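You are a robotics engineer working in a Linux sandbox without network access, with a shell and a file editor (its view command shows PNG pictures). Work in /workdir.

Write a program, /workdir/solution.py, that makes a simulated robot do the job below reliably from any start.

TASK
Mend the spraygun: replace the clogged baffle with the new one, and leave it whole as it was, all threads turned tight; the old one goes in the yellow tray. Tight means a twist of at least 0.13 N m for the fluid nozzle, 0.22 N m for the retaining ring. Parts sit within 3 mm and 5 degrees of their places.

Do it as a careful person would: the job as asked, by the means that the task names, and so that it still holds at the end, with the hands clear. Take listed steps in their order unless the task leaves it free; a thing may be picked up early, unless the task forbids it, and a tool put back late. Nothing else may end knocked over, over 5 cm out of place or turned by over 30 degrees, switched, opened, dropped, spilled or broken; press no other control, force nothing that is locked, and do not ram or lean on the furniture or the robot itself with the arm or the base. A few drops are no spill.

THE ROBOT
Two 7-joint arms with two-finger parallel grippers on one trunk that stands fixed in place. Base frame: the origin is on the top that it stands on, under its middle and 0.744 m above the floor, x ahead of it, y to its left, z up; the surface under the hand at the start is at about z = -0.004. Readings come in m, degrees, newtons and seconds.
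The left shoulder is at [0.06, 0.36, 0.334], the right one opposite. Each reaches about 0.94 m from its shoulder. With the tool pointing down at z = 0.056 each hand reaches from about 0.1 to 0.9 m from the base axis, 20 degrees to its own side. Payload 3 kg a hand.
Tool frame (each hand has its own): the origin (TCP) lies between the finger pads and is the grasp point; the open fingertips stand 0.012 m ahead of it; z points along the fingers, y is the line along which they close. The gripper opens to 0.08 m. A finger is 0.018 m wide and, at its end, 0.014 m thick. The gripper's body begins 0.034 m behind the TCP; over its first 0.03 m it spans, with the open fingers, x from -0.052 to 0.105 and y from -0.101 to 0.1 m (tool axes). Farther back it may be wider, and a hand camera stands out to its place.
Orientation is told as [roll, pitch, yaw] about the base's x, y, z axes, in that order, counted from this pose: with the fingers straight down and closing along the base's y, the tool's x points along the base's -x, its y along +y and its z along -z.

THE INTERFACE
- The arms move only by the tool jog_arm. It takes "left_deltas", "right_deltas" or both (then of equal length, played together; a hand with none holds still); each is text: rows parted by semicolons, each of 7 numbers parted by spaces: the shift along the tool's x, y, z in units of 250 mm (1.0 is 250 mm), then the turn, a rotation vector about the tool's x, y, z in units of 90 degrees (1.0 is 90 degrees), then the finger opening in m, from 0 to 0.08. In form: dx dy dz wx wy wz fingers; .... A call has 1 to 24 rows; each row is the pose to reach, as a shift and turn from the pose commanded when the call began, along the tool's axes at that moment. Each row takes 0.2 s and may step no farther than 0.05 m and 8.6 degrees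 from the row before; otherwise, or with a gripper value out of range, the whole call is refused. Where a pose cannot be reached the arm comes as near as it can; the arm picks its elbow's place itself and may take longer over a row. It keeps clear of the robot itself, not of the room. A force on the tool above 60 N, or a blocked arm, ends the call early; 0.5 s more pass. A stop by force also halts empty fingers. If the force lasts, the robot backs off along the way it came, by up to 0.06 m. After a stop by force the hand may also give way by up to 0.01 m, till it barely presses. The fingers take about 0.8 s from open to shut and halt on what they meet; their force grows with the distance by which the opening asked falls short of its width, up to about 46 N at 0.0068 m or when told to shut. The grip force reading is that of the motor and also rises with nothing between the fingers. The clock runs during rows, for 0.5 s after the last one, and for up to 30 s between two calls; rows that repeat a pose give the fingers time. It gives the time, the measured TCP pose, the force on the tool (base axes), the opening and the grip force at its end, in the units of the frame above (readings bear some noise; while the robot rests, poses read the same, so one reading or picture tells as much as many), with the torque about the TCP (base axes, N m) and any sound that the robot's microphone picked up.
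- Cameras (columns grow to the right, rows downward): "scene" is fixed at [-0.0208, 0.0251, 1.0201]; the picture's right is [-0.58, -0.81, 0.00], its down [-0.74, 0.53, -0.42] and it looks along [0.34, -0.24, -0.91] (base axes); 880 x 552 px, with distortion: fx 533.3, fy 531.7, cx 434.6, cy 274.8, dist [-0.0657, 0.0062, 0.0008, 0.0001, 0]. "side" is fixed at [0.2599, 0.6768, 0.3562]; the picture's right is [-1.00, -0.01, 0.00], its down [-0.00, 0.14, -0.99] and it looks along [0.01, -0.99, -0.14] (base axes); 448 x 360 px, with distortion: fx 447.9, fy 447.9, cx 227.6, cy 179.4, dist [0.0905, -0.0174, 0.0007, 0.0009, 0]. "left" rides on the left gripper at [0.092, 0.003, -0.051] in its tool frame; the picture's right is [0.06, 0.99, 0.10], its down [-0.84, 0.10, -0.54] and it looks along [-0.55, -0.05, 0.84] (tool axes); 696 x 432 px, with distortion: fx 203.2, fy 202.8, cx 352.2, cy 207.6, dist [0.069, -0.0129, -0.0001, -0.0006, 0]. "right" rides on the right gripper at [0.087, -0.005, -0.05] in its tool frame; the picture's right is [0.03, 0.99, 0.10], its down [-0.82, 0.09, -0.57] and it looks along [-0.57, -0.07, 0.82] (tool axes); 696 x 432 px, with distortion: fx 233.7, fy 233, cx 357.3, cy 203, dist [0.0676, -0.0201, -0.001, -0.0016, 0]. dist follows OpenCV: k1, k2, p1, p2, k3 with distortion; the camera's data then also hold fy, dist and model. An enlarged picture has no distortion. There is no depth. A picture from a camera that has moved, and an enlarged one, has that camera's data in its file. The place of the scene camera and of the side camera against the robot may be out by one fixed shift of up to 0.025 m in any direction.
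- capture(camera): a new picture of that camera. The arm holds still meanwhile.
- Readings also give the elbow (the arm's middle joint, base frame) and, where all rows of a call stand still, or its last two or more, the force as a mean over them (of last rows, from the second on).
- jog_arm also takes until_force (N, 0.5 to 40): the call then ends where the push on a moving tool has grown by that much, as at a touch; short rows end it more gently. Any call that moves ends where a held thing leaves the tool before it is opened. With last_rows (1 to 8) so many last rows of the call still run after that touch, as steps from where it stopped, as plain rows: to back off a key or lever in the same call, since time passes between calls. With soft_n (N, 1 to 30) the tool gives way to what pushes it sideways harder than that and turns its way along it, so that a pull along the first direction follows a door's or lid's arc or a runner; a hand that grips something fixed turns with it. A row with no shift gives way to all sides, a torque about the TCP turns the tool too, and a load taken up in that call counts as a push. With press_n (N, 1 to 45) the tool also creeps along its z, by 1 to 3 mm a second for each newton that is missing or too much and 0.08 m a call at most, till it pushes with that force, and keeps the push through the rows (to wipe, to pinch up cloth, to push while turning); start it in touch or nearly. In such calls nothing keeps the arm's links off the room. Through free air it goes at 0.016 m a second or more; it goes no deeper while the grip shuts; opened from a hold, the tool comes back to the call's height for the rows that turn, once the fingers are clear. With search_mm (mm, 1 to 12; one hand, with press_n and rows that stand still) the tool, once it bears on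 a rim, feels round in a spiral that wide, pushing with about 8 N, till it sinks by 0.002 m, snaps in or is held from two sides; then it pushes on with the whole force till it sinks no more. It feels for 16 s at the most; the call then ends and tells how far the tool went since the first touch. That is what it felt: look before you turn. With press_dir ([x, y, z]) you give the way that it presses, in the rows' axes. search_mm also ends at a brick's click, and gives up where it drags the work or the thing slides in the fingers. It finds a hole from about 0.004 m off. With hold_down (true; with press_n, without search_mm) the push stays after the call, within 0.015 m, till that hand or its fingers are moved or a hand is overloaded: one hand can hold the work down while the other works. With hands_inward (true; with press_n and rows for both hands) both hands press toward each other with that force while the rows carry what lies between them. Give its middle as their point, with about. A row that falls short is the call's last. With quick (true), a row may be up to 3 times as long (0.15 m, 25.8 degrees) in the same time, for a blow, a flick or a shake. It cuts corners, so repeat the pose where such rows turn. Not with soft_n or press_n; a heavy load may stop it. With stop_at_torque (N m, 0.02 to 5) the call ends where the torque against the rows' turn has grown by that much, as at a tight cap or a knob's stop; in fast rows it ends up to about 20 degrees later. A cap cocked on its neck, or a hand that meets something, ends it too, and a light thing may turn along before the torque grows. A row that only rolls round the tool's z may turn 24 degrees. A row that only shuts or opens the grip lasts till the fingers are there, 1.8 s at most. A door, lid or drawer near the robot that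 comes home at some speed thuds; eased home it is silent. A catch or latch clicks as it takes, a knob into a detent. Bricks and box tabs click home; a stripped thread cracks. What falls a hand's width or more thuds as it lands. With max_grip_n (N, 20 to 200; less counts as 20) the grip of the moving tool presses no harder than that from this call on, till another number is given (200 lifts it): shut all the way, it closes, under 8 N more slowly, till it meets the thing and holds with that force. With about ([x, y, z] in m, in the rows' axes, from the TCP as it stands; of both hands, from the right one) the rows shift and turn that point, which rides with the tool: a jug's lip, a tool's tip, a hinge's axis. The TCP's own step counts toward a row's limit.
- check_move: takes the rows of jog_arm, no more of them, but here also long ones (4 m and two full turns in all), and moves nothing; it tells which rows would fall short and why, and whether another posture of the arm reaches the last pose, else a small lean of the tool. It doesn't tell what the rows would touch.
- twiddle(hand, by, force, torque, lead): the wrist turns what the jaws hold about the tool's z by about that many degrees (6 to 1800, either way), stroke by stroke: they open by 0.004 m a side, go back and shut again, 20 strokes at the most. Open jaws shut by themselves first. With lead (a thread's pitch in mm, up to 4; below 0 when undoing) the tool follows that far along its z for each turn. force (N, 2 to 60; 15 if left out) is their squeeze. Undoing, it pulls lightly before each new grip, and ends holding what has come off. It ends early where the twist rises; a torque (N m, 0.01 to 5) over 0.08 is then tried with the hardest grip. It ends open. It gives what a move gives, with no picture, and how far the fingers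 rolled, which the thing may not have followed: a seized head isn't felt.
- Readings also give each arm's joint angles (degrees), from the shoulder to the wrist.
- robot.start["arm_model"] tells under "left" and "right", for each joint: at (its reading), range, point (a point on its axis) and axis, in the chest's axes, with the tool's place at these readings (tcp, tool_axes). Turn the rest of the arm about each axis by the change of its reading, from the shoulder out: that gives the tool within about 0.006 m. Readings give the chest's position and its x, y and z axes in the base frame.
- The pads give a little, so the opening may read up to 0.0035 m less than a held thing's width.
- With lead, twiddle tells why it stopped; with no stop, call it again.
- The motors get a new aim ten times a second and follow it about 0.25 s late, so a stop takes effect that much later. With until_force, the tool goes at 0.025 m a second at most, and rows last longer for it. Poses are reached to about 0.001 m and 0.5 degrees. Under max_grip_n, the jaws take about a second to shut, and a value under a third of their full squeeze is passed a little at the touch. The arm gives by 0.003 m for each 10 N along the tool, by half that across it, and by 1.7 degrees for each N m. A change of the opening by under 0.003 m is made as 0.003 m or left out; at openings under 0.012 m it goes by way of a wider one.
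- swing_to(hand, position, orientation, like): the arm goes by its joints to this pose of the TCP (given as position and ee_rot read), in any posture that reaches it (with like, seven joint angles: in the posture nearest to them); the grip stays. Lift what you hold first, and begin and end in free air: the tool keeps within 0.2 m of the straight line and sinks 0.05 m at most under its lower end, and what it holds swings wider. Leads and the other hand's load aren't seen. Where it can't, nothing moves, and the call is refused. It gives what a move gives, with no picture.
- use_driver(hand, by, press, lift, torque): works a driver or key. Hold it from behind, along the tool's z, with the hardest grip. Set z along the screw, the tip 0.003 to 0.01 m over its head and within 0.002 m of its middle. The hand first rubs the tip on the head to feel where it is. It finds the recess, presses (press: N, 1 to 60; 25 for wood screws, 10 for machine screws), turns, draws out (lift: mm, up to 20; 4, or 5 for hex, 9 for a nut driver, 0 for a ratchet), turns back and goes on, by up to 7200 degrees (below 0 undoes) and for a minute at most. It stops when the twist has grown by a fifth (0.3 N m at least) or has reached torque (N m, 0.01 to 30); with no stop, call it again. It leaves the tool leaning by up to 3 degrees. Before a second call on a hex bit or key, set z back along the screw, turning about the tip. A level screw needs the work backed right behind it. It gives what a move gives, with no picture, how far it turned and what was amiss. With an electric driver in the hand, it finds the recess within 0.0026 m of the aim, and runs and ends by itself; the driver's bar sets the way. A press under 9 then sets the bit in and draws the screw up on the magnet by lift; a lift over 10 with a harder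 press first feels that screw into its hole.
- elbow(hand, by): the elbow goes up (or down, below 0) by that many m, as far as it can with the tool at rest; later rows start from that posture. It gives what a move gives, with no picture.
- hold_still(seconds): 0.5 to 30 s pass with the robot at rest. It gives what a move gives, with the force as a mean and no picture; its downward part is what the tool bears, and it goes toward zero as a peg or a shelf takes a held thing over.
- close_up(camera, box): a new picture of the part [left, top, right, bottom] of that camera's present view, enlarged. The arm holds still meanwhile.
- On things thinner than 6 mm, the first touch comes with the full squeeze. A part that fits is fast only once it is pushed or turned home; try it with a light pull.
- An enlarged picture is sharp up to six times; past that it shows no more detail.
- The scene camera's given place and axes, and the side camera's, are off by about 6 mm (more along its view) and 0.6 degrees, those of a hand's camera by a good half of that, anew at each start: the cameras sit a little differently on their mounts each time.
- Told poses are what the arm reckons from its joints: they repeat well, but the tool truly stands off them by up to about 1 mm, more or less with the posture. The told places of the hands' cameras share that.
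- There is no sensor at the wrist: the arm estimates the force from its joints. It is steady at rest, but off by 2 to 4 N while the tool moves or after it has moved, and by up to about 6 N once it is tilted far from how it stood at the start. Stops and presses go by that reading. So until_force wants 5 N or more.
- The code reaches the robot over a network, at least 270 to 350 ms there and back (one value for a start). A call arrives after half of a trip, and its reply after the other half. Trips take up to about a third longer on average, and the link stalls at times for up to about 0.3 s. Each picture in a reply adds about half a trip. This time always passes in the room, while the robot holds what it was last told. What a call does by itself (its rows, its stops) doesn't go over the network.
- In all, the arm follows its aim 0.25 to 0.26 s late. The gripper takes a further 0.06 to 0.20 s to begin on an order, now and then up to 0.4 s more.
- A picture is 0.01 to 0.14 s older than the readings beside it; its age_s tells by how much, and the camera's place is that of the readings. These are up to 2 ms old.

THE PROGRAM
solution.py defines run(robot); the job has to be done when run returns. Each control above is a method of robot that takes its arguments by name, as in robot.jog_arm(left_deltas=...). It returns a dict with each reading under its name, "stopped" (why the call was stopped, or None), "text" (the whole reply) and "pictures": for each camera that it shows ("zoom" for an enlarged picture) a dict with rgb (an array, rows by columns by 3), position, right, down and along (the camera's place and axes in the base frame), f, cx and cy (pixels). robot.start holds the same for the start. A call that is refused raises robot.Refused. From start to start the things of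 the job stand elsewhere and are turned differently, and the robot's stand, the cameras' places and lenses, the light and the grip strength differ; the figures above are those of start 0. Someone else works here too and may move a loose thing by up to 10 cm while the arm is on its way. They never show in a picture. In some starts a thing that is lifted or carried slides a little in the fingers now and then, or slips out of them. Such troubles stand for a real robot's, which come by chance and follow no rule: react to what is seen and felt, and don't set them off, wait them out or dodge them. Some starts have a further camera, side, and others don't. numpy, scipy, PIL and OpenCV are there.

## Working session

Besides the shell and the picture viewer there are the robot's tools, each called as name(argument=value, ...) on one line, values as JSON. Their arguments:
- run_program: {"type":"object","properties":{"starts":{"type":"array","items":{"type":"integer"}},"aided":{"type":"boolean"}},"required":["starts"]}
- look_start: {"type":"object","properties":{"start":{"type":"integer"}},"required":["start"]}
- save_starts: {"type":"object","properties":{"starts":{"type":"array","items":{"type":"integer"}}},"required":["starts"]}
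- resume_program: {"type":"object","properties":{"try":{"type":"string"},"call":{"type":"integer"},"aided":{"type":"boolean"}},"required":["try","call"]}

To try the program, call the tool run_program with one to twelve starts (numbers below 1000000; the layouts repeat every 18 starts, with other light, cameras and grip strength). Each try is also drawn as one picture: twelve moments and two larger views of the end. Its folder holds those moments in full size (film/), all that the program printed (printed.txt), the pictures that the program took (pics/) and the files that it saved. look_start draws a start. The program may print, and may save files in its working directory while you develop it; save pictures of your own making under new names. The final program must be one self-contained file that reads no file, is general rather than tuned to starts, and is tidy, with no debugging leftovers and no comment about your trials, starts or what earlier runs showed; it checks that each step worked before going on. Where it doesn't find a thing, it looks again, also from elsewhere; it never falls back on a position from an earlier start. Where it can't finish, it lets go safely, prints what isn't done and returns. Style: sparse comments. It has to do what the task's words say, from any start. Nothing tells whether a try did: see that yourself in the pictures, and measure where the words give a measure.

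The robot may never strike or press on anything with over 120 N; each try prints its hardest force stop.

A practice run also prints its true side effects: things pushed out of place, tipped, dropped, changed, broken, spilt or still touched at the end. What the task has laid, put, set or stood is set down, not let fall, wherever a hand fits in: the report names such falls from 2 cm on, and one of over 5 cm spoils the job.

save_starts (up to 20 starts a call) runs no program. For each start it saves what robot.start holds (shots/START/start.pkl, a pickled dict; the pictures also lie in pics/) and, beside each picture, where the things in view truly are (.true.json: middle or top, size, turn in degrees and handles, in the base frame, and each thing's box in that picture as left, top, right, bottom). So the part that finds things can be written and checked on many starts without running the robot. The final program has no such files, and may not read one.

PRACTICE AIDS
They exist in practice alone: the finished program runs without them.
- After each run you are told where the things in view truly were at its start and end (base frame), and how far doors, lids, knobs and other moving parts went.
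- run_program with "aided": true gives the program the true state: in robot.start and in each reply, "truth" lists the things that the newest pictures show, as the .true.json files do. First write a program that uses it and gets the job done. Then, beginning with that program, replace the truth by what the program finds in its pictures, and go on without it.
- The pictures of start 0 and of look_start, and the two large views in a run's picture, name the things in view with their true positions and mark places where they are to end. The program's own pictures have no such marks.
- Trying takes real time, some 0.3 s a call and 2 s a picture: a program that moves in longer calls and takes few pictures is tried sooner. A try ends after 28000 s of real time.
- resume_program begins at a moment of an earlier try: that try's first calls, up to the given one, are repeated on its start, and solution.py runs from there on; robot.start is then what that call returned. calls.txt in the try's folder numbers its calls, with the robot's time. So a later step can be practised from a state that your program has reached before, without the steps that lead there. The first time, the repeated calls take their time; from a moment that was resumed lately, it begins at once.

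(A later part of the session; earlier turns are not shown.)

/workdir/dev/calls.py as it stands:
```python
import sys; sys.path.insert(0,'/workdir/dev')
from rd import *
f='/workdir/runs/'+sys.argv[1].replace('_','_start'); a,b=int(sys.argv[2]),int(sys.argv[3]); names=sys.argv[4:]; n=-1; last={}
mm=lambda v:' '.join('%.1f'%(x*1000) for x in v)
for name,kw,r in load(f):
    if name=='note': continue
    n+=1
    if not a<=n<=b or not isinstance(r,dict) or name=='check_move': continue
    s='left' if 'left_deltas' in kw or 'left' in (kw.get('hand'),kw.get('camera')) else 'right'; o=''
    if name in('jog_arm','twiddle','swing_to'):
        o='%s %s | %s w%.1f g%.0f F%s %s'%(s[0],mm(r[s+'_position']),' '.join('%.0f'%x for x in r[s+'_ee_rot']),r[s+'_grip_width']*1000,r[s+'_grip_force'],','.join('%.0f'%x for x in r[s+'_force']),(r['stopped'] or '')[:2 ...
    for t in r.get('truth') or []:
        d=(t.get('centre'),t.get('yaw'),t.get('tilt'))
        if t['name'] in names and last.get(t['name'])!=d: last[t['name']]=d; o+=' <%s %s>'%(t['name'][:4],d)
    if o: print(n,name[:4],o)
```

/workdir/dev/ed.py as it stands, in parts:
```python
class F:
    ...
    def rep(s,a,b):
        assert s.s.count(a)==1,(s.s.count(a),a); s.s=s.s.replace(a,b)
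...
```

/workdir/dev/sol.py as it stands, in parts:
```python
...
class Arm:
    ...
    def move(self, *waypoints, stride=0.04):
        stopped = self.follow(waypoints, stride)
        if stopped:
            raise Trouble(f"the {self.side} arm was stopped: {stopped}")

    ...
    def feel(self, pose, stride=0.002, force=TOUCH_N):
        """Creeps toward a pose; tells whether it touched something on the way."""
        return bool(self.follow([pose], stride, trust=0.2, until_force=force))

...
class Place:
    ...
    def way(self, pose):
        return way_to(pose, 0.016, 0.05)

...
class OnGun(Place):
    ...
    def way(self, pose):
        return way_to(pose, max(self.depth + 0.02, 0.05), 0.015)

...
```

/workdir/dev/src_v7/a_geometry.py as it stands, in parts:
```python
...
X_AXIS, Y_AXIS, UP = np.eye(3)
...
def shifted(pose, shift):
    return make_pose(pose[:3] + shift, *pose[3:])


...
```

```bash
cd /workdir && sed -n '/^class Arm/,/^class Camera/p' dev/src/d_arm.py | head -190; sed -n '/^RING_SHAPE/,/^class Part/p' dev/src/b_shapes.py | head -60
```

```text
class Arm:
    """One arm. Rows count from the commanded pose, so an estimate of that is kept as the aim."""

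    TOUCH_N = 7

    def __init__(self, robot, side, readings):
        self.robot, self.side, self.readings = robot, side, readings
        self.sign = 1 if side == "left" else -1
        self.chain = Chain(robot.start["arm_model"][side], np.array(robot.start["chest position"]), self.sign)
        self.camera = HandCamera(robot, self)
        self.aim_point, self.aim_axes = self.point, self.axes
        self.opening = FULL_OPENING
        self.load = None
        self.gun = None

    def read(self, name):
        return np.array(self.readings[f"{self.side}_{name}"], float)

    @property
    def point(self):
        return self.read("position")

    @property
    def axes(self):
        return Rotation.from_euler("xyz", self.read("ee_rot"), degrees=True).as_matrix() @ FINGERS_DOWN

    @property
    def joints(self):
        return self.read("joint angles")

    @property
    def width(self):
        return float(self.read("grip_width"))

    @property
    def pose(self):
        axes = self.aim_axes
        tilt = np.degrees(np.arctan2(axes[2, 0], -axes[2, 2]))
        wound = bearing(self.point - self.chain.points[0]) + self.sign * self.joints[6]
        return make_pose(self.aim_point, wound + wrap(bearing(axes[:, 1]) - 90 - wound), tilt)

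    def solids(self):
        hand = finger_solids(self.width) + [Solid.between((-0.02, -0.1, -0.11), (0.02, 0.1, -0.036))]
        links = self.chain.links(*self.chain.forward(self.joints))
        return ([solid.carried(self.point, self.axes) for solid in hand]
                + [Solid.rod(*ends, radius) for ends, radius in zip(links, Chain.RADII)])

    def unwound(self, pose):
        easy = self.chain.easy_yaw(pose)
        return make_pose(pose[:3], easy + wrap(pose[3] - easy), pose[4])

    def mirrored(self, left_pose):
        return self.unwound(np.array(left_pose) * [1, self.sign, 1, self.sign, 1])

    def carried(self, hold):
        return Body(hold.shape, self.point + self.axes @ hold.origin, self.axes @ hold.axes, hold.scale)

    def take_in(self, reply, trust):
        """Keeps a reply's readings, and draws the aim toward the measured pose by the share trust."""
        self.readings.update({k: v for k, v in reply.items() if k.startswith(("left_", "right_"))})
        miss, twist = self.point - self.aim_point, turn_vector(self.axes @ self.aim_axes.T)
        if reply["stopped"] or np.linalg.norm(miss) > 0.003 or np.linalg.norm(twist) > 1.5:
            trust = 1.0
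        self.aim_point, self.aim_axes = self.aim_point + trust * miss, turn(trust * twist) @ self.aim_axes
        if self.load and ("left the tool" in (reply["stopped"] or "") or self.width < 0.3 * self.load.width * MM):
            part, self.load = self.load, None
            part.body, part.fallen, part.lost = self.carried(part.hold), True, True
            raise Trouble(f"the {part.name} slipped out of the fingers")
        return reply["stopped"]

    def rows(self, poses):
        rows, twist = [], np.zeros(3)
        for pose in poses:
            shift = self.aim_axes.T @ (pose[:3] - self.aim_point) / 0.25
            short = turn_vector(self.aim_axes.T @ tool_axes(pose)) / 90
            twist = short + 4 * unit(short) * np.round((twist - short) @ unit(short) / 4)
            rows.append(" ".join(f"{v:.6f}" for v in (*shift, *twist, self.opening)))
        return {f"{self.side}_deltas": "; ".join(rows)}

    @staticmethod
    def steps(waypoints, stride, swing=7.5):
        poses = []
        for a, b in zip(waypoints, waypoints[1:]):
            n = int(np.ceil(max(np.linalg.norm(b[:3] - a[:3]) / stride, np.linalg.norm(b[3:] - a[3:]) / swing, 1)))
            poses += [a + (b - a) * (i + 1) / n for i in range(n)]
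        return poses

    def follow(self, waypoints, stride=0.04, swing=7.5, trust=0.5, **options):
        """Goes through the waypoints; gives the reason if it was stopped."""
        poses = self.steps([self.pose, *waypoints], stride, swing)
        while poses:
            batch = (self.steps([self.pose, poses[0]], max(stride, 0.01) * 1.15, swing * 1.03) + poses[1:])
            batch, poses = batch[:24], batch[24:]
            reply = self.robot.jog_arm(**self.rows(batch), **options)
            self.aim_point, self.aim_axes = batch[-1][:3], tool_axes(batch[-1])
            stopped = self.take_in(reply, trust)
            if stopped:
                return stopped
            if np.linalg.norm(self.point - batch[-1][:3]) > 0.01:
                return "the pose is out of reach"
        return None

    def move(self, *waypoints, stride=0.04):
        stopped = self.follow(waypoints, stride)
        if stopped:
            raise Trouble(f"the {self.side} arm was stopped: {stopped}")

    def settle(self, pose):
        for _ in range(3):
            if np.linalg.norm(self.point - pose[:3]) < 0.6 * MM:
                return
            self.move(pose, stride=0.01)

    def feel(self, pose, stride=0.002, force=TOUCH_N):
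        """Creeps toward a pose; tells whether it touched something on the way."""
        return bool(self.follow([pose], stride, trust=0.2, until_force=force))

    def ease_to(self, pose, stride):
        """Goes to a pose unless something is in the way; a touch counts only if it is felt again."""
        for force in (self.TOUCH_N + 1, self.TOUCH_N + 4):
            if not self.feel(pose, stride, force):
                return True
            self.move(shifted(self.pose, 0.003 * unit(self.point - pose[:3])))
        return False

    def stand(self, rows=1, **options):
        text = "; ".join([f"0 0 0 0 0 0 {self.opening:.4f}"] * rows)
        reply = self.robot.jog_arm(**{f"{self.side}_deltas": text}, **options)
        self.take_in(reply, float("press_n" in options))
        return reply

    def open(self, opening=FULL_OPENING):
        self.load, self.opening = None, min(opening, FULL_OPENING)
        for _ in range(3):
            if abs(self.width - self.opening) < 0.0032:
                return
            self.stand()

    def shut(self, force):
        self.opening = 0.0
        for _ in range(3):
            self.stand(2, max_grip_n=force)
            if self.read("grip_force") > min(0.4 * force, 25):
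                break
        return self.width

    def can_follow(self, waypoints):
        """Asks the robot whether a way is in reach and clear of its own body."""
        poses = self.steps([self.pose, *waypoints], 1.0, 80)
        try:
            return "every row is in reach" in self.robot.check_move(**self.rows(poses[:24]))["text"]
        except self.robot.Refused:
            return False

    def swing(self, pose, q):
        """Goes by the joints from one high pose to another; tells whether it could."""
        angles = Rotation.from_matrix(tool_axes(pose) @ FINGERS_DOWN).as_euler("xyz", degrees=True)
        try:
            reply = self.robot.swing_to(hand=self.side, position=pose[:3].tolist(), orientation=angles.tolist(),
                                        like=q.tolist())
        except self.robot.Refused:
            return False
        self.aim_point, self.aim_axes = pose[:3], tool_axes(pose)
        return not self.take_in(reply, 0.0)

    def twiddle(self, **order):
        self.load = None
        reply = self.robot.twiddle(hand=self.side, **order)
        self.take_in(reply, 1.0)
        self.opening = 0.0 if self.read("grip_force") > 5 else min(self.width, FULL_OPENING)
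        return abs(float(reply.get("fingers rolled", 0.0))), reply["stopped"] or ""


RING_SHAPE = Shape([[(15.2, 0), (18.6, 0), (19.35, 0.9), (19.35, 20.6), (18.95, 21.9), (17.65, 23.4), (12.85, 23.4),
                     (12.85, 20.5), (15.2, 20.5)]])
BLOCK_SHAPE = Wire([along_edges(side * np.array(line), 2, closed=False) for side in (-1, 1) for line in (
    [(-22.5, 16.6, 0), (22.5, 16.6, 0)], [(25.75, -13.5, 0), (25.75, 13.5, 0)])]
    + [circle(4.7, 0 * UP, 0.7), circle(2.9, (19.1, 0, 1.1), 2), circle(2.9, (-19.1, 0, 1.1), 2)])
PAD_SHAPES = {side: Wire([along_edges(np.array(line) * [1, side, 1], 0.8, closed=False) for line in (
    [(8.85, 8.6, -5.4), (8.85, 8.6, 7)], [(-8.3, 7.65, -6.5), (8.3, 7.65, -6.5)], [(8.4, 1, 8.8), (8.4, 7.6, 8.8)],
    [(-8.85, 0, 0), (-8.85, 0, -6.4), (-8.85, 7.2, -6.4)], [(8.85, 0, -6.4), (8.85, 7.2, -6.4)])]) for side in (-1, 1)}


class Colour(namedtuple("Colour", "hue span saturation brightness")):
    def mask(self, tones):
        hue, saturation, brightness = np.moveaxis(tones, -1, 0)
        return ((np.abs(wrap(hue - self.hue)) <= self.span) & (saturation == np.clip(saturation, *self.saturation))
                & (brightness == np.clip(brightness, *self.brightness)))


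BLUE = Colour(215, 28, (0.42, 1), (0.05, 9))
BRASS = Colour(40, 26, (0.38, 1), (0.1, 9))
YELLOW = Colour(44, 16, (0.5, 1), (0.3, 9))
RED = Colour(0, 30, (0.28, 1), (0.1, 9))
WOOD = Colour(35, 50, (0.18, 1), (0.4, 9))
WHITE = Colour(0, 180, (0, 0.3), (1.1, 9))
STEEL = Colour(0, 180, (0, 0.45), (0.02, 9))
DARK = Colour(0, 180, (0, 0.5), (0.02, 0.62))
BARE = Colour(0, 180, (0, 0.14), (0.68, 1.25))

Thread = namedtuple("Thread", "pitch length torque")


class Part:
```

```bash
cd /workdir; awk -F'[][]' '$2>=66 && $2<=185' runs/041_start167/debug.txt | cut -c1-190 | head -110
```

```text
[70] sight_loose baffle sup 0.80 o [258.  -75.5  -4. ] d [-3.4 -1.   0.1] lean 0.8 yaw 5.7 s 1.013 rng 0.26 n 27 t 0.6
[71] sight_loose baffle sup 0.82 o [258.  -75.5  -4. ] d [ 0.1 -0.1  0.1] lean 0.8 yaw 5.6 s 1.013 rng 0.26 n 27 t 0.5
[85] sight_loose baffle sup 0.05 o [216.6 -79.3   8.4] d [18.5 -3.8 12.5] lean 90.1 yaw 88.4 s 1.013 rng 0.15 n 27 t 0.5
[89] sight_loose baffle sup 0.31 o [101.4 -67.1   8.4] d [ 23.4 -25.1  12.6] lean 90.5 yaw -82.9 s 1.013 rng 0.98 n 27 t 0.5
[90] sight_loose baffle sup 0.28 o [394.4   2.    8.4] d [14.4  8.  12.5] lean 90.6 yaw 166.8 s 1.013 rng 0.31 n 27 t 0.5
[91] sight_loose baffle sup 0.06 o [  80.2 -128.     8.4] d [ 24.2 -28.   12.5] lean 90.0 yaw 156.6 s 1.013 rng 0.97 n 27 t 0.5
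[96] sight_loose baffle sup 0.06 o [ 96.5 -67.6  -4.2] d [ 0.1 -2.1 -0. ] lean 0.1 yaw 0.2 s 1.013 rng 0.15 n 27 t 0.6
[100] sight_loose baffle sup 0.35 o [406.9 -17.7   8.3] d [ 10.9 -14.7  12.4] lean 89.5 yaw -69.4 s 1.013 rng 0.20 n 27 t 0.6
[100] ## DRAG new baffle lean 1->90 yaw 165 tilt 40 meant [-59.8  -0.1] got [154.   58.9] call 100
[103] sight_loose baffle sup 0.30 o [401.4 -12.5   8.4] d [-10.6   4.1  12.5] lean 90.0 yaw 88.8 s 1.013 rng 0.25 n 27 t 0.5
[107] sight_loose baffle sup 0.07 o [459.9 217.1   8.5] d [-24.1   5.1  12.6] lean 91.2 yaw -162.8 s 1.013 rng 1.15 n 27 t 0.4
[108] sight_loose baffle sup 0.05 o [571.6  71.8  -4.1] d [-0.4  1.8  0. ] lean 0.1 yaw 8.3 s 1.013 rng 0.86 n 27 t 0.4
[109] sight_loose baffle sup 0.04 o [583.9 -17.    8.3] d [ -0.1 -25.   12.5] lean 89.8 yaw 79.6 s 1.013 rng 0.92 n 27 t 0.4
[112] sight_loose baffle sup 0.05 o [497.4 190.8   8.4] d [ 13.4 -21.2  12.5] lean 89.9 yaw -134.3 s 1.013 rng 0.13 n 27 t 0.5
[119] find_tray True (array([ 276. , -322. ,    7.9]), 56) t 1.2
[120] sight_loose baffle sup 0.09 o [586.6  46.2   8.3] d [ 12.6 -23.8  12.4] lean 89.1 yaw 76.7 s 1.013 rng 0.70 n 27 t 0.5
[121] sight_loose baffle sup 0.15 o [278.  -38.9  -4.1] d [0.  3.1 0. ] lean 0.1 yaw 3.7 s 1.013 rng 0.68 n 27 t 0.5
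[122] sight_loose baffle sup 0.12 o [ 293.9 -104.4    8.4] d [ 17.9 -30.4  12.5] lean 90.0 yaw 93.6 s 1.013 rng 0.64 n 27 t 0.5
[123] sight_loose baffle sup 0.05 o [540.   69.7   8.4] d [ 8.   1.7 12.5] lean 90.1 yaw 10.3 s 1.013 rng 0.67 n 27 t 0.5
[124] sight_loose baffle sup 0.49 o [ 302.  -178.5   13.3] d [ 6.  -0.5 12.4] lean 88.7 yaw -109.2 s 1.013 rng 0.59 n 27 t 0.5
[125] sight_loose baffle sup 0.55 o [ 268.4 -178.4   13.5] d [ -1.6 -12.4  12.5] lean 90.4 yaw 144.0 s 1.013 rng 0.84 n 27 t 0.5
[131] sight_loose baffle sup 0.07 o [ 266.3 -201.6   13.4] d [ -7.3 -23.   12.5] lean 90.0 yaw -143.7 s 1.013 rng 0.15 n 27 t 0.5
[132] sight_loose baffle sup 0.05 o [ 288.3 -172.9   13.5] d [-8.5  5.9 12.5] lean 90.3 yaw -171.8 s 1.013 rng 0.17 n 27 t 0.5
[136] sight_loose baffle sup 0.12 o [582.9  58.6   8.2] d [  8.9 -11.4  12.4] lean 88.3 yaw -100.7 s 1.013 rng 0.27 n 27 t 0.5
[143] find_tray True (array([ 278. , -318. ,    7.9]), 56) t 1.2
[144] sight_loose baffle sup 0.03 o [120.6 164.    8.4] d [ -3.4 -30.   12.6] lean 90.6 yaw -67.6 s 1.013 rng 0.75 n 27 t 0.5
[145] sight_loose baffle sup 0.08 o [499.5 209.9   8.3] d [21.5 -4.1 12.5] lean 89.4 yaw -34.8 s 1.013 rng 0.69 n 27 t 0.5
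[146] sight_loose baffle sup 0.08 o [448.2  10.1   8.4] d [ 18.2 -11.9  12.6] lean 90.7 yaw -47.5 s 1.013 rng 0.56 n 27 t 0.5
[147] sight_loose baffle sup 0.04 o [574.1  61.9  -4.1] d [-1.9 -0.1 -0. ] lean 0.0 yaw 6.6 s 1.013 rng 0.55 n 27 t 0.5
[148] sight_loose baffle sup 0.43 o [ 329.5 -113.9    8.4] d [ -4.5 -21.9  12.5] lean 90.1 yaw -3.0 s 1.013 rng 1.02 n 27 t 0.4
[149] sight_loose baffle sup 0.09 o [ 476.  -288.8    8.4] d [-10.    3.2  12.5] lean 90.2 yaw -76.2 s 1.013 rng 0.75 n 27 t 0.5
[150] sight_loose baffle sup 0.05 o [499.8 219.9   8.4] d [  9.8 -28.1  12.5] lean 90.0 yaw -90.7 s 1.013 rng 0.69 n 27 t 0.5
[151] sight_loose baffle sup 0.14 o [ 280.5 -128.7    8.3] d [  4.5 -40.7  12.5] lean 89.8 yaw 89.4 s 1.013 rng 0.54 n 27 t 0.5
[156] sight_loose baffle sup 0.21 o [ 341.7 -107.1   13.4] d [12.4  1.6 12.5] lean 89.6 yaw 107.5 s 1.013 rng 0.26 n 27 t 0.5
[163] sight_loose baffle sup 0.07 o [130.9 227.6  -4.1] d [ 6.9 33.6  0. ] lean 0.3 yaw 23.7 s 1.013 rng 0.17 n 27 t 0.5
[170] find_tray True (array([ 276. , -318. ,    7.9]), 56) t 1.2
[171] sight_loose baffle sup 0.61 o [ 300.7 -142.2   13.5] d [ -5.3 -16.2  12.5] lean 90.0 yaw 94.8 s 1.013 rng 0.67 n 27 t 0.5
[176] sight_loose baffle sup 0.07 o [ 286.6 -126.4   13.4] d [-19.3  15.7  12.5] lean 90.1 yaw -176.5 s 1.013 rng 0.21 n 27 t 0.5
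[177] sight_loose baffle sup 0.09 o [ 288.2 -126.9   13.4] d [-17.8  -0.9  12.5] lean 90.0 yaw -172.6 s 1.013 rng 0.21 n 27 t 0.5
[177] ## the new baffle was not found; trying again
[181] sight_on_gun ring sup 0.65 o [296.7 -81.  127.5] d [-0.2 -0.2  0.1] lean 0.6 yaw 93.0 s 1.013 rng 0.14 n 10 t 0.6
[185] reach_for retaining ring right 0 0.0 [296.7 -80.8 150.7  90.    0. ] [ 45.6 -22.9   4.4 159.3   2.5  43.4 -42.4]
```

```bash
cd /workdir && python3 dev/calls.py 041_167 72 102 "baffle" | cut -c1-200
```

```text
73 jog_ l 380.3 60.2 439.7 | -0 -0 -88 w80.0 g0 F1,1,-0  <baff ([0.257, -0.075, 0.0], 80.0, 0)>
74 swin l 300.0 660.1 460.0 | 0 0 6 w80.0 g0 F0,0,-0 
75 swin r 379.6 -60.1 440.0 | -0 -0 88 w80.0 g0 F0,-1,-3 
77 jog_ r 213.5 -112.1 68.3 | -0 40 165 w80.0 g0 F-1,-2,-3 
78 jog_ r 245.0 -121.0 29.5 | 0 40 165 w80.0 g0 F-1,-2,-2 
79 jog_ r 244.9 -120.4 17.7 | -1 40 165 w80.0 g0 F0,-2,-0  <baff ([0.259, -0.075, 0.0], 79.0, 0)>
80 jog_ r 185.8 -120.7 17.1 | -0 40 165 w80.0 g0 F1,-1,3  <baff ([0.199, -0.076, 0.0], 79.0, 0)>
81 jog_ r 214.0 -112.9 67.1 | 0 40 165 w80.0 g0 F0,-3,-4  <baff ([0.228, -0.068, 0.05], 79.0, 0)>
83 jog_ r 206.2 -57.5 236.7 | -0 2 20 w80.0 g0 F1,-2,-2  <baff ([0.232, -0.099, 0.223], -66.0, 38)>
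84 jog_ r 197.7 -75.3 71.8 | -0 -0 30 w80.0 g0 F1,-1,-0  <baff ([0.23, -0.112, 0.058], -57.0, 40)>
93 jog_ r 381.7 -60.1 439.5 | 0 0 88 w80.0 g0 F1,-1,-1  <baff ([0.429, -0.052, 0.425], 1.0, 40)>
95 jog_ r 112.5 -82.5 74.1 | -0 -20 135 w80.0 g0 F1,-0,-1  <baff ([0.136, -0.039, 0.065], 47.0, 60)>
96 clos  <baff ([0.136, -0.039, 0.064], 47.0, 60)>
98 jog_ r 304.2 54.3 186.2 | 0 -10 17 w80.0 g0 F-0,-0,-2  <baff ([0.329, 0.012, 0.174], -71.0, 50)>
99 jog_ r 396.1 -2.7 137.6 | 0 -0 30 w80.0 g0 F1,-0,1  <baff ([0.428, -0.039, 0.124], -57.0, 40)>
102 jog_ r 412.2 -16.5 198.7 | -0 0 45 w80.0 g0 F0,0,-2  <baff ([0.453, -0.043, 0.185], -42.0, 40)>
```

```bash
cd /workdir/dev && python3 - <<'EOF'
from ed import F
with F('g') as f:
    f.rep('''                    arm.feel(shifted(way[2], -UP * 0.005), 0.0015)
                    start = arm.pose
''','''                    if arm.feel(shifted(way[2], -UP * 0.0035), 0.0015):
                        arm.move(shifted(arm.pose, -UP * 0.0012))
                    start = arm.pose
''')
EOF
cd /workdir; cat dev/src/a_geometry.py dev/src/c_fitting.py
```

```text
"""Mend the spray gun: strip its head, swap the baffle, and build the head up again.

A hand pose is (x, y, z, yaw, tilt): the jaws always close level, and tilt leans the hand about them.
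"""
from collections import namedtuple
from functools import lru_cache
from itertools import islice

import cv2
import numpy as np
from scipy import ndimage, optimize
from scipy.spatial import ConvexHull, KDTree
from scipy.spatial.transform import Rotation

MM = 0.001
X_AXIS, Y_AXIS, UP = np.eye(3)
FINGERS_DOWN = np.diag([-1.0, 1.0, -1.0])


class Trouble(Exception):
    """A step did not work."""


# ---------------------------------------------------------------- geometry

def unit(v):
    return v / np.maximum(np.linalg.norm(v, axis=-1, keepdims=True), 1e-12)


def wrap(degrees, period=360.0):
    return (degrees + period / 2) % period - period / 2


def heading(degrees):
    return np.array([np.cos(np.radians(degrees)), np.sin(np.radians(degrees)), 0.0])


def bearing(v):
    return np.degrees(np.arctan2(v[1], v[0]))


def level_gap(a, b):
    return np.hypot(a[0] - b[0], a[1] - b[1])


def turn(vector_degrees):
    return cv2.Rodrigues(np.radians(np.asarray(vector_degrees, float)))[0]


def turn_vector(matrix):
    return Rotation.from_matrix(matrix).as_rotvec(degrees=True)


def make_pose(point, yaw, tilt=0.0):
    return np.array([*point, yaw, tilt], float)


def tool_axes(pose):
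    return turn(UP * pose[3]) @ FINGERS_DOWN @ turn(Y_AXIS * pose[4])


def shifted(pose, shift):
    return make_pose(pose[:3] + shift, *pose[3:])


def yawed(pose, degrees):
    return make_pose(pose[:3], pose[3] + degrees, pose[4])


def at_height(pose, z):
    return shifted(pose, UP * (z - pose[2]))


def grid(*ranges):
    return np.stack(np.meshgrid(*ranges, indexing="ij"), -1).reshape(-1, len(ranges))


def along_edges(corners, spacing, closed=True):
    """Points along a polygon's sides, and the sides' directions there."""
    corners = np.asarray(corners, float)
    ends = np.roll(corners, -1, axis=0)
    points, tangents = [], []
    for a, b in list(zip(corners, ends))[:None if closed else -1]:
        n = max(2, round(np.linalg.norm(b - a) / spacing))
        points.append(a + np.outer((np.arange(n) + 0.5) / n, b - a))
        tangents.append(np.tile(unit(b - a), (n, 1)))
    return np.vstack(points), np.vstack(tangents)


class View:
    """A picture with its camera; the columns of axes are right, down and along."""

    def __init__(self, rgb, origin, axes, focal, centre, dist=None, grey=None):
        self.rgb, self.origin, self.axes = rgb, origin, axes
        self.focal, self.centre, self.dist, self.grey = np.asarray(focal), np.asarray(centre), dist, grey

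    @classmethod
    def of(cls, pic):
        axes = Rotation.from_matrix(np.column_stack([pic["right"], pic["down"], pic["along"]])).as_matrix()
        dist = np.array(pic["dist"], float) if pic.get("dist") is not None else None
        return cls(np.asarray(pic["rgb"]), np.array(pic["position"], float), axes,
                   (pic["f"], pic.get("fy", pic["f"])), (pic["cx"], pic["cy"]), dist)

    def placed(self, origin, axes):
        return View(self.rgb, origin, axes, self.focal, self.centre, self.dist, self.grey)

    @property
    def size(self):
        return np.array(self.rgb.shape[1::-1])

    def project(self, points):
        local = (np.asarray(points) - self.origin) @ self.axes
        depth = np.maximum(local[..., 2], 1e-4)
        x, y = local[..., 0] / depth, local[..., 1] / depth
        if self.dist is not None:
            k1, k2, p1, p2, k3 = self.dist
            x, y = np.clip(x, -9, 9), np.clip(y, -9, 9)
            r2 = np.minimum(x * x + y * y, 3.5)
            gain = 1 + r2 * (k1 + r2 * (k2 + r2 * k3))
            x, y = (x * gain + 2 * p1 * x * y + p2 * (r2 + 2 * x * x),
                    y * gain + p1 * (r2 + 2 * y * y) + 2 * p2 * x * y)
        return np.stack([x, y], -1) * self.focal + self.centre

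    def shows(self, points, border=0):
        uv = self.project(points)
        return np.all((uv >= border) & (uv <= self.size - 1 - border), axis=-1)

    def range_to(self, point):
        return np.linalg.norm(point - self.origin)

    def sample(self, points, image=None, border=cv2.BORDER_CONSTANT):
        """Values of the picture (or of an image like it) at a rows x columns array of points."""
        uv = np.clip(self.project(points), -99, 9999).astype(np.float32)
        return cv2.remap(self.rgb if image is None else image, uv, None, cv2.INTER_LINEAR, borderMode=border)

    def tones(self, points):
        """Hue, saturation and brightness at a rows x columns array of points; the table is grey and 1."""
        return cv2.cvtColor((self.sample(points) / self.grey).astype(np.float32), cv2.COLOR_RGB2HSV)

    def without(self, solids):
        """The view with the solids blacked out."""
        rgb = self.rgb.copy()
        for solid in solids:
            points = solid.filling()
            ahead = unit(points - self.origin) @ self.axes[:, 2] > 0.2
            if ahead.sum() > 2:
                cv2.fillConvexPoly(rgb, cv2.convexHull(self.project(points[ahead]).astype(np.int32)), (0, 0, 0))
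        return View(rgb, self.origin, self.axes, self.focal, self.centre, self.dist, self.grey)

    def facing(self, point, half, pixel):
        """The same sight by an ideal camera aimed at the point, with pixels of a given size there."""
        n = 2 * round(half / pixel)
        along = unit(point - self.origin)
        right = unit(np.cross(self.axes[:, 1], along))
        down = np.cross(along, right)
        steps = (np.arange(n) - (n - 1) / 2) * pixel
        plane = point + steps[None, :, None] * right + steps[:, None, None] * down
        shrink = np.linalg.norm(self.project(point + right * pixel) - self.project(point))
        image = self.rgb.astype(np.float32)
        if shrink > 1.2:
            image = cv2.GaussianBlur(image, (0, 0), 0.4 * min(shrink, 12))
        return View(self.sample(plane, image, cv2.BORDER_REPLICATE), self.origin,
                    np.column_stack([right, down, along]), [self.range_to(point) / pixel] * 2,
                    [(n - 1) / 2] * 2, grey=self.grey)


# ---------------------------------------------------------------- fitting shapes to pictures

def direction_code(x, y):
    """Four numbers for a line's normal; the product of two codes is 1 for parallel lines, 0 on average."""
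    double = (x + 1j * y) ** 2 / np.maximum(x * x + y * y, 1e-18)
    return (np.stack([double.real, double.imag, (double ** 2).real, (double ** 2).imag], -1) / 2 ** 0.5).astype("f4")


class Edges:
    """A view's edges, thinned, with strengths from 0 to 1."""

    def __init__(self, view, contrast=0.02):
        self.view = view
        image = cv2.GaussianBlur(np.log(view.rgb.astype(np.float32) + 25), (0, 0), 0.8)
        gx, gy = (cv2.Scharr(image, cv2.CV_32F, *order, scale=1 / 32) for order in ((1, 0), (0, 1)))
        normal = np.sqrt(((gx + 1j * gy) ** 2).mean(-1))
        size = np.abs(normal)
        ridge = (size / (cv2.dilate(size, np.ones((3, 3))) + 1e-9)) ** 3
        strength = ridge * size ** 2 / (size ** 2 + contrast ** 2)
        self.field = direction_code(normal.real, normal.imag) * strength[..., None]

    def outline(self, points, tangents):
        uv = self.view.project(points)
        along = unit(self.view.project(points + tangents * 0.1 * MM) - uv)
        return uv, along[..., ::-1] * [1, -1]

    def across(self, uv, normals, offsets):
        """How well an edge is borne out at each offset along its normal."""
        places = np.clip(uv[:, None] + normals[:, None] * offsets[:, None], -9, 9999).astype(np.float32)
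        codes = cv2.remap(self.field, places, None, cv2.INTER_LINEAR)
        return np.maximum((codes * direction_code(*normals.T)[:, None]).sum(-1), 0)

    def of_body(self, body, screens=()):
        points, tangents = body.edges(self.view, screens)
        return self.outline(body.world(points), tangents @ body.axes.T)

    def support(self, body, screens=()):
        """The share of a body's edges that the picture bears out.

        Those of every direction have to show, and those on every side and in the middle.
        """
        uv, normals = self.of_body(body, screens)
        if len(uv) <= 20:
            return 0.0
        borne = self.across(uv, normals, np.linspace(-1, 1, 5)).max(1)
        compass, offsets = np.array([heading(angle)[:2] for angle in range(0, 360, 30)]).T, uv - uv.mean(0)
        radii = np.linalg.norm(offsets, axis=1)
        groups = np.column_stack([(normals @ compass) ** 4, offsets @ compass > 0, radii < np.percentile(radii, 33)])
        return min(borne.mean(), 1.4 * (borne @ groups / (groups.sum(0) + 1e-6)).min())

    def search(self, bodies, within, screens=(), blur=1.0):
        """Slides each body across the line of sight; gives (score, moved body, body), the best first."""
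        field = cv2.GaussianBlur(self.field, (0, 0), blur) * (1 + 2 * blur ** 2) ** 0.5
        found = []
        for body in bodies:
            uv, normals = self.of_body(body, screens)
            if len(uv) < 20:
                continue
            low = np.floor(uv.min(0)).astype(int)
            cells = np.rint(uv - low).astype(int)
            stamp = np.zeros((*(cells.max(0)[::-1] + 1), 4), np.float32)
            np.add.at(stamp, (cells[:, 1], cells[:, 0]), direction_code(*normals.T) / (len(uv) + 20))
            pixel = self.view.range_to(body.middle) / self.view.focal[0]
            n = int(within / pixel) + 1
            padded = cv2.copyMakeBorder(field, n, n, n, n, cv2.BORDER_CONSTANT)
            window = padded[low[1]:low[1] + stamp.shape[0] + 2 * n, low[0]:low[0] + stamp.shape[1] + 2 * n]
            _, score, _, place = cv2.minMaxLoc(cv2.matchTemplate(window, stamp, cv2.TM_CCORR))
            found.append((score, body.moved(self.view.axes[:, :2] @ (np.array(place) - n) * pixel), body))
        return sorted(found, key=lambda item: -item[0])


def refine(scene, spreads, blurs=(3, 2, 2, 1.4, 1.4, 1, 1, 0.8, 0.8), screens=(), start=None):
    """Adjusts the numbers x, known to within their spreads, till the bodies lie on the pictures' edges.

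    scene(x) lists (edges, view, body).
    """
    spreads = np.maximum(spreads, 1e-9)
    x = np.zeros(len(spreads)) if start is None else start / spreads
    for blur in blurs:
        offsets = np.linspace(-2.5 * blur, 2.5 * blur, 2 * int(4 * blur) + 3)
        nudged = [scene((x + 0.01 * step) * spreads) for step in np.eye(len(x))]
        terms = []
        for i, (edges, view, body) in enumerate(scene(x * spreads)):
            edges.view = view
            points, tangents = body.edges(view, screens)
            if len(points):
                uv, normals = edges.outline(body.world(points), tangents @ body.axes.T)
                moves = np.array([other[i][1].project(other[i][2].world(points)) - uv for other in nudged])
                terms.append((edges, uv, normals, (moves * normals).sum(-1).T / 0.01))
        step = np.zeros(len(x))
        for _ in range(4):
            matrix, pull = np.eye(len(x)), -x - step
            for edges, uv, normals, slopes in terms:
                votes = edges.across(uv + normals * (slopes @ step)[:, None], normals, offsets) ** 2
                votes *= np.exp(-0.5 * (offsets / blur) ** 2) * (offsets[1] - offsets[0])
                total = votes.sum(1)
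                weights = total / (total + 0.3) / (2 * blur) ** 2
                matrix += slopes.T @ (slopes * weights[:, None])
                pull += slopes.T @ (weights * (votes @ offsets) / (total + 1e-9))
            step += np.linalg.solve(matrix, pull)
        x = x + step
    for edges, view, _ in scene(x * spreads):
        edges.view = view
    return x * spreads


Sighting = namedtuple("Sighting", "support body edges")
NOTHING = Sighting(0.0, None, None)


def surest(sightings):
    return max(sightings, key=lambda sighting: sighting.support)


def polish(view, rough, colour, normal, give, twists, screens=()):
    """Fits a body that may slide within a plane, leave it by about give, turn by about the twists, and spin."""
    pixel = max(rough.reach / 120, 0.2 * MM, view.range_to(rough.middle) / 1800)
    near, frame = view.facing(rough.middle, 1.25 * rough.reach, pixel), np.linalg.svd([normal])[2]
    edges = Edges(near, contrast=0.01)

    def adjusted(x):
        return rough.moved(x[:3] @ frame, x[3:6] + x[6] * rough.axes[:, 2])

    body = adjusted(refine(lambda x: [(edges, near, adjusted(x))], [give, 0.004, 0.004, *twists, 10], screens=screens))
    skin = body.world(body.shape.skin[body.shape.seen(body.shape.skin, body.local(view.origin))])
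    shade = np.clip(np.median(near.rgb / near.grey), 0.6, 1)
    coloured = colour.mask(near.tones(skin[None]) / [1, 1, shade]).mean()
    shown = len(body.edges(near, screens)[0]) / max(1, len(body.edges(near, ())[0]))
    return Sighting(edges.support(body, screens) * min(1, 0.3 + 2.5 * coloured) * min(1, 2 * shown), body, edges)


def spot(view, guesses, colour, within, normal, give, twists, screens=()):
    """The best fit of any of the guesses, within some distance of them. The first guess is the likeliest."""
    middle, reach = guesses[0].middle, guesses[0].reach
    apart = max(np.linalg.norm(guess.middle - middle) for guess in guesses)
    pixel = max(reach / 55, 0.35 * MM, view.range_to(middle) / 1800)
    coarse = Edges(view.facing(middle, 1.3 * reach + within + apart, pixel))
    sightings = [Sighting(0.0, guesses[0], coarse)]
    alike = [guess for guess in guesses if guess.axes[:, 2] @ guesses[0].axes[:, 2] > 0.999]
    for _, body, guess in coarse.search(guesses, within, screens)[:4] + coarse.search(alike, 0.002, screens)[:1]:
        ray = unit(body.middle - view.origin)
        body = body.moved(ray * ((guess.middle - body.middle) @ normal) / (ray @ normal))
        sightings.append(polish(view, body, colour, normal, give, twists, screens))
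    return surest(sightings)
```

```bash
cd /workdir; sed -n '1,/^RING_SHAPE/p' dev/src/b_shapes.py; sed -n '/^class Part/,$p' dev/src/b_shapes.py
```

```text
# ---------------------------------------------------------------- shapes

def circle(radius, centre, spacing):
    angles = np.linspace(0, 2 * np.pi, max(6, round(2 * np.pi * radius / spacing)), endpoint=False)
    out = np.column_stack([np.cos(angles), np.sin(angles), 0 * angles])
    return centre + radius * out, np.cross(UP, out)


def joined(curves):
    return tuple(np.vstack(column) for column in zip(*curves))


class Shape:
    """Turned parts, in mm: anticlockwise outlines of (radius, height), drawn lines and convex lumps."""

    CELL, SPACING = 0.2, 1.2

    def __init__(self, outlines, lines=(), lumps=()):
        self.outlines = [np.array(outline, float) for outline in outlines]
        self.lines, self.lumps = list(lines), list(lumps)
        corners = np.vstack(self.outlines)
        self.radius, self.low = corners[:, 0].max(), corners[:, 1].min()
        self.high = max([corners[:, 1].max()] + [lump[:, 2].max() for lump in lumps])
        curves = [circle(r, UP * z, self.SPACING) for r, z in np.unique(corners, axis=0) if r > 0] + self.lines
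        for lump in self.lumps:
            curves += [along_edges(lump[:4], self.SPACING), along_edges(lump[4:], self.SPACING)]
            curves += [along_edges(lump[i::4], self.SPACING, closed=False) for i in range(4)]
        self.creases = joined(curves)
        self.skin = np.vstack([circle(r, UP * z, 5)[0] for outline in self.outlines
                               for r, z in along_edges(outline, 4)[0]])
        self.planes = [ConvexHull(lump).equations for lump in self.lumps]
        section = np.zeros(self.cells(self.radius, self.high)[::-1] + 3, np.uint8)
        for outline in self.outlines:
            cv2.fillPoly(section, [self.cells(*outline.T).T.astype(np.int32)], 1)
        self.section = cv2.erode(section, np.ones((3, 3))) > 0

    @classmethod
    def stack(cls, *layers):
        return cls([outline + (0, z) for shape, z in layers for outline in shape.outlines],
                   [(points + UP * z, tangents) for shape, z in layers for points, tangents in shape.lines],
                   [lump + UP * z for shape, z in layers for lump in shape.lumps])

    def cells(self, r, z):
        return np.rint([r / self.CELL, (z - self.low) / self.CELL + 2]).astype(int)

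    def contains(self, points):
        column, row = self.cells(np.hypot(points[..., 0], points[..., 1]), points[..., 2])
        rows, columns = self.section.shape
        inside = self.section[np.clip(row, 0, rows - 1), np.minimum(column, columns - 1)]
        for planes in self.planes:
            inside |= (points @ planes[:, :3].T + planes[:, 3]).max(-1) < -0.15
        return inside

    def edges(self, eye):
        """Points and tangents of the creases and contours that can be seen from the eye."""
        curves = [self.creases]
        for outline in self.outlines:
            for (r0, z0), (r1, z1) in zip(outline, np.roll(outline, -1, axis=0)):
                cosine = (r0 + (r1 - r0) * (eye[2] - z0) / max(z1 - z0, 1e-6)) / max(np.hypot(*eye[:2]), 1e-6)
                if z1 - z0 > 1.5 and abs(cosine) < 1:
                    for side in (-1, 1):
                        out = heading(bearing(eye) + side * np.degrees(np.arccos(cosine)))
                        curves.append(along_edges([r0 * out + UP * z0, r1 * out + UP * z1], self.SPACING, False))
        points, tangents = joined(curves)
        seen = self.seen(points, eye)
        return points[seen], tangents[seen]

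    def seen(self, points, eye):
        marches = points[:, None] + unit(eye - points)[:, None] * np.geomspace(0.5, 55, 45)[:, None]
        return ~self.contains(marches).any(1)


class Wire:
    """A shape of lines alone, in mm."""

    def __init__(self, curves):
        self.creases = joined(curves)
        points = self.creases[0]
        self.radius, self.low, self.high = np.hypot(*points[:, :2].T).max(), points[:, 2].min(), points[:, 2].max()
        self.skin = points * [0.8, 0.8, 1]

    def edges(self, eye):
        return self.creases

    def seen(self, points, eye):
        return np.ones(len(points), bool)


class Body:
    """A shape at a place."""

    def __init__(self, shape, origin, axes=None, scale=1.0):
        self.shape, self.origin, self.scale = shape, np.array(origin, float), scale
        self.axes = np.eye(3) if axes is None else axes

    def world(self, points):
        return self.origin + np.asarray(points) @ self.axes.T * self.scale * MM

    def local(self, points):
        return (points - self.origin) @ self.axes / (self.scale * MM)

    def contains(self, points):
        return self.shape.contains(self.local(points))

    def on_axis(self, height):
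        return self.world(UP * height)

    @property
    def middle(self):
        return self.on_axis((self.shape.low + self.shape.high) / 2)

    @property
    def reach(self):
        return np.hypot(self.shape.radius, (self.shape.high - self.shape.low) / 2) * self.scale * MM

    @property
    def yaw(self):
        return bearing(self.axes[:, 0])

    @property
    def lean(self):
        return np.degrees(np.arccos(np.clip(self.axes[2, 2], -1, 1)))

    @property
    def bottom(self):
        return self.world(self.shape.creases[0])[:, 2].min()

    def moved(self, shift=(0, 0, 0), twist=(0, 0, 0), growth=0.0):
        """Shifted, and turned and grown about its middle."""
        rotation, middle = turn(twist), self.middle
        return Body(self.shape, middle + shift + rotation @ (self.origin - middle) * (1 + growth),
                    rotation @ self.axes, self.scale * (1 + growth))

    def edges(self, view, screens=()):
        """The edges, in the shape's own frame, that are in the picture and behind no screen; none of them twice."""
        points, tangents = self.shape.edges(self.local(view.origin))
        world = self.world(points)
        seen = view.shows(world, 3)
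        marches = world[:, None] + unit(view.origin - world)[:, None] * np.geomspace(0.001, 0.08, 30)[:, None]
        for screen in screens:
            seen &= ~screen.contains(marches).any(1)
        near = 0.55 * MM * view.focal[0] / view.range_to(self.middle)
        for first, second in sorted(KDTree(view.project(world)).query_pairs(near)):
            seen[second] &= not seen[first]
        return points[seen], tangents[seen]


def horn(side):
    return np.array([(side * x, y, z) for x, y, z in [
        (4.55, -4, 21.8), (11, -4, 21.8), (11, 4, 21.8), (4.55, 4, 21.8),
        (7.75, -2.7, 29.9), (10.5, -2.7, 29.9), (10.5, 2.7, 29.9), (7.75, 2.7, 29.9)]])


NECK_SHAPE = Shape([[(3.9, -14), (15.75, -14), (15.75, -10.5), (14.5, -10.5), (14.5, -1.2), (13.4, 0), (6.6, 0),
                     (6.6, 7), (5.65, 8), (3.9, 8)]])
BAFFLE_SHAPE = Shape([[(7.1, 0), (12.35, 0), (12.35, 10.3), (7.1, 10.3)]],
                     [circle(1.05, 9.9 * heading(a) + UP * z, 1.2) for a in range(0, 360, 30) for z in (0, 10.3)])
NOZZLE_SHAPE = Shape([[(0, 0.2), (2.6, 0.2), (3.6, 1.2), (3.6, 8.7), (9.27, 8.7), (9.27, 11), (8.4, 11), (8.4, 21),
                       (6.3, 21), (1.1, 28.8), (0, 28.8)]],
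                     [along_edges([8.55 * heading(a) + UP * z for z in (11, 21)], 1.2, False) for a in range(15, 360, 30)])
CAP_SHAPE = Shape([[(10, 0), (13.8, 0), (13.8, 2.6), (12.2, 2.6), (12.2, 20.35), (10.85, 21.8), (2.5, 21.8),
                    (10, 13)]], lumps=[horn(1), horn(-1)])
RING_SHAPE = Shape([[(15.2, 0), (18.6, 0), (19.35, 0.9), (19.35, 20.6), (18.95, 21.9), (17.65, 23.4), (12.85, 23.4),
class Part:
    """A thing to be found, and where it was last seen. Sizes are in mm, for a gun of scale 1.

    The jaws take it across width, down to the height tip. It bears on its face at the height foot, and
    belongs at the height seat on the gun. It looks the same after a turn by period, and can rest at the leans.
    """

    def __init__(self, name, shape, colour, width=0.0, tip=0.0, foot=0.0, seat=0.0, period=0, leans=(0,),
                 thread=None, grip=35):
        self.name, self.shape, self.colour, self.thread, self.grip = name, shape, colour, thread, grip
        self.width, self.tip, self.foot, self.seat, self.period, self.leans = width, tip, foot, seat, period, leans
        self.body = self.hold = None
        self.fallen = self.lost = False

    def spun(self, body):
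        step = 10 if self.period < 90 else 15
        return [body.moved(twist=body.axes[:, 2] * spin) for spin in range(0, max(self.period, 1), step)]

    def seen_as(self, body):
        """Takes a new sighting; of the turns that look alike, the one nearest to the last is meant."""
        spin = turn_vector(body.axes.T @ self.body.axes)[2]
        self.body = body.moved(twist=body.axes[:, 2] * (spin - wrap(spin, self.period or 1)))

    def resting(self, point, scale):
        """The ways in which it can lie with its middle over a point of a floor."""
        bodies = []
        for lean in self.leans:
            body = Body(self.shape, point, turn(Y_AXIS * lean), scale)
            body = body.moved([*(point - body.middle)[:2], point[2] - body.bottom])
            if lean % 180:
                rolled = self.spun(body)[::3]
                bodies += [other.moved(twist=UP * yaw) for other in rolled for yaw in range(0, 360, 15)]
            else:
                bodies += self.spun(body)
        return bodies
```

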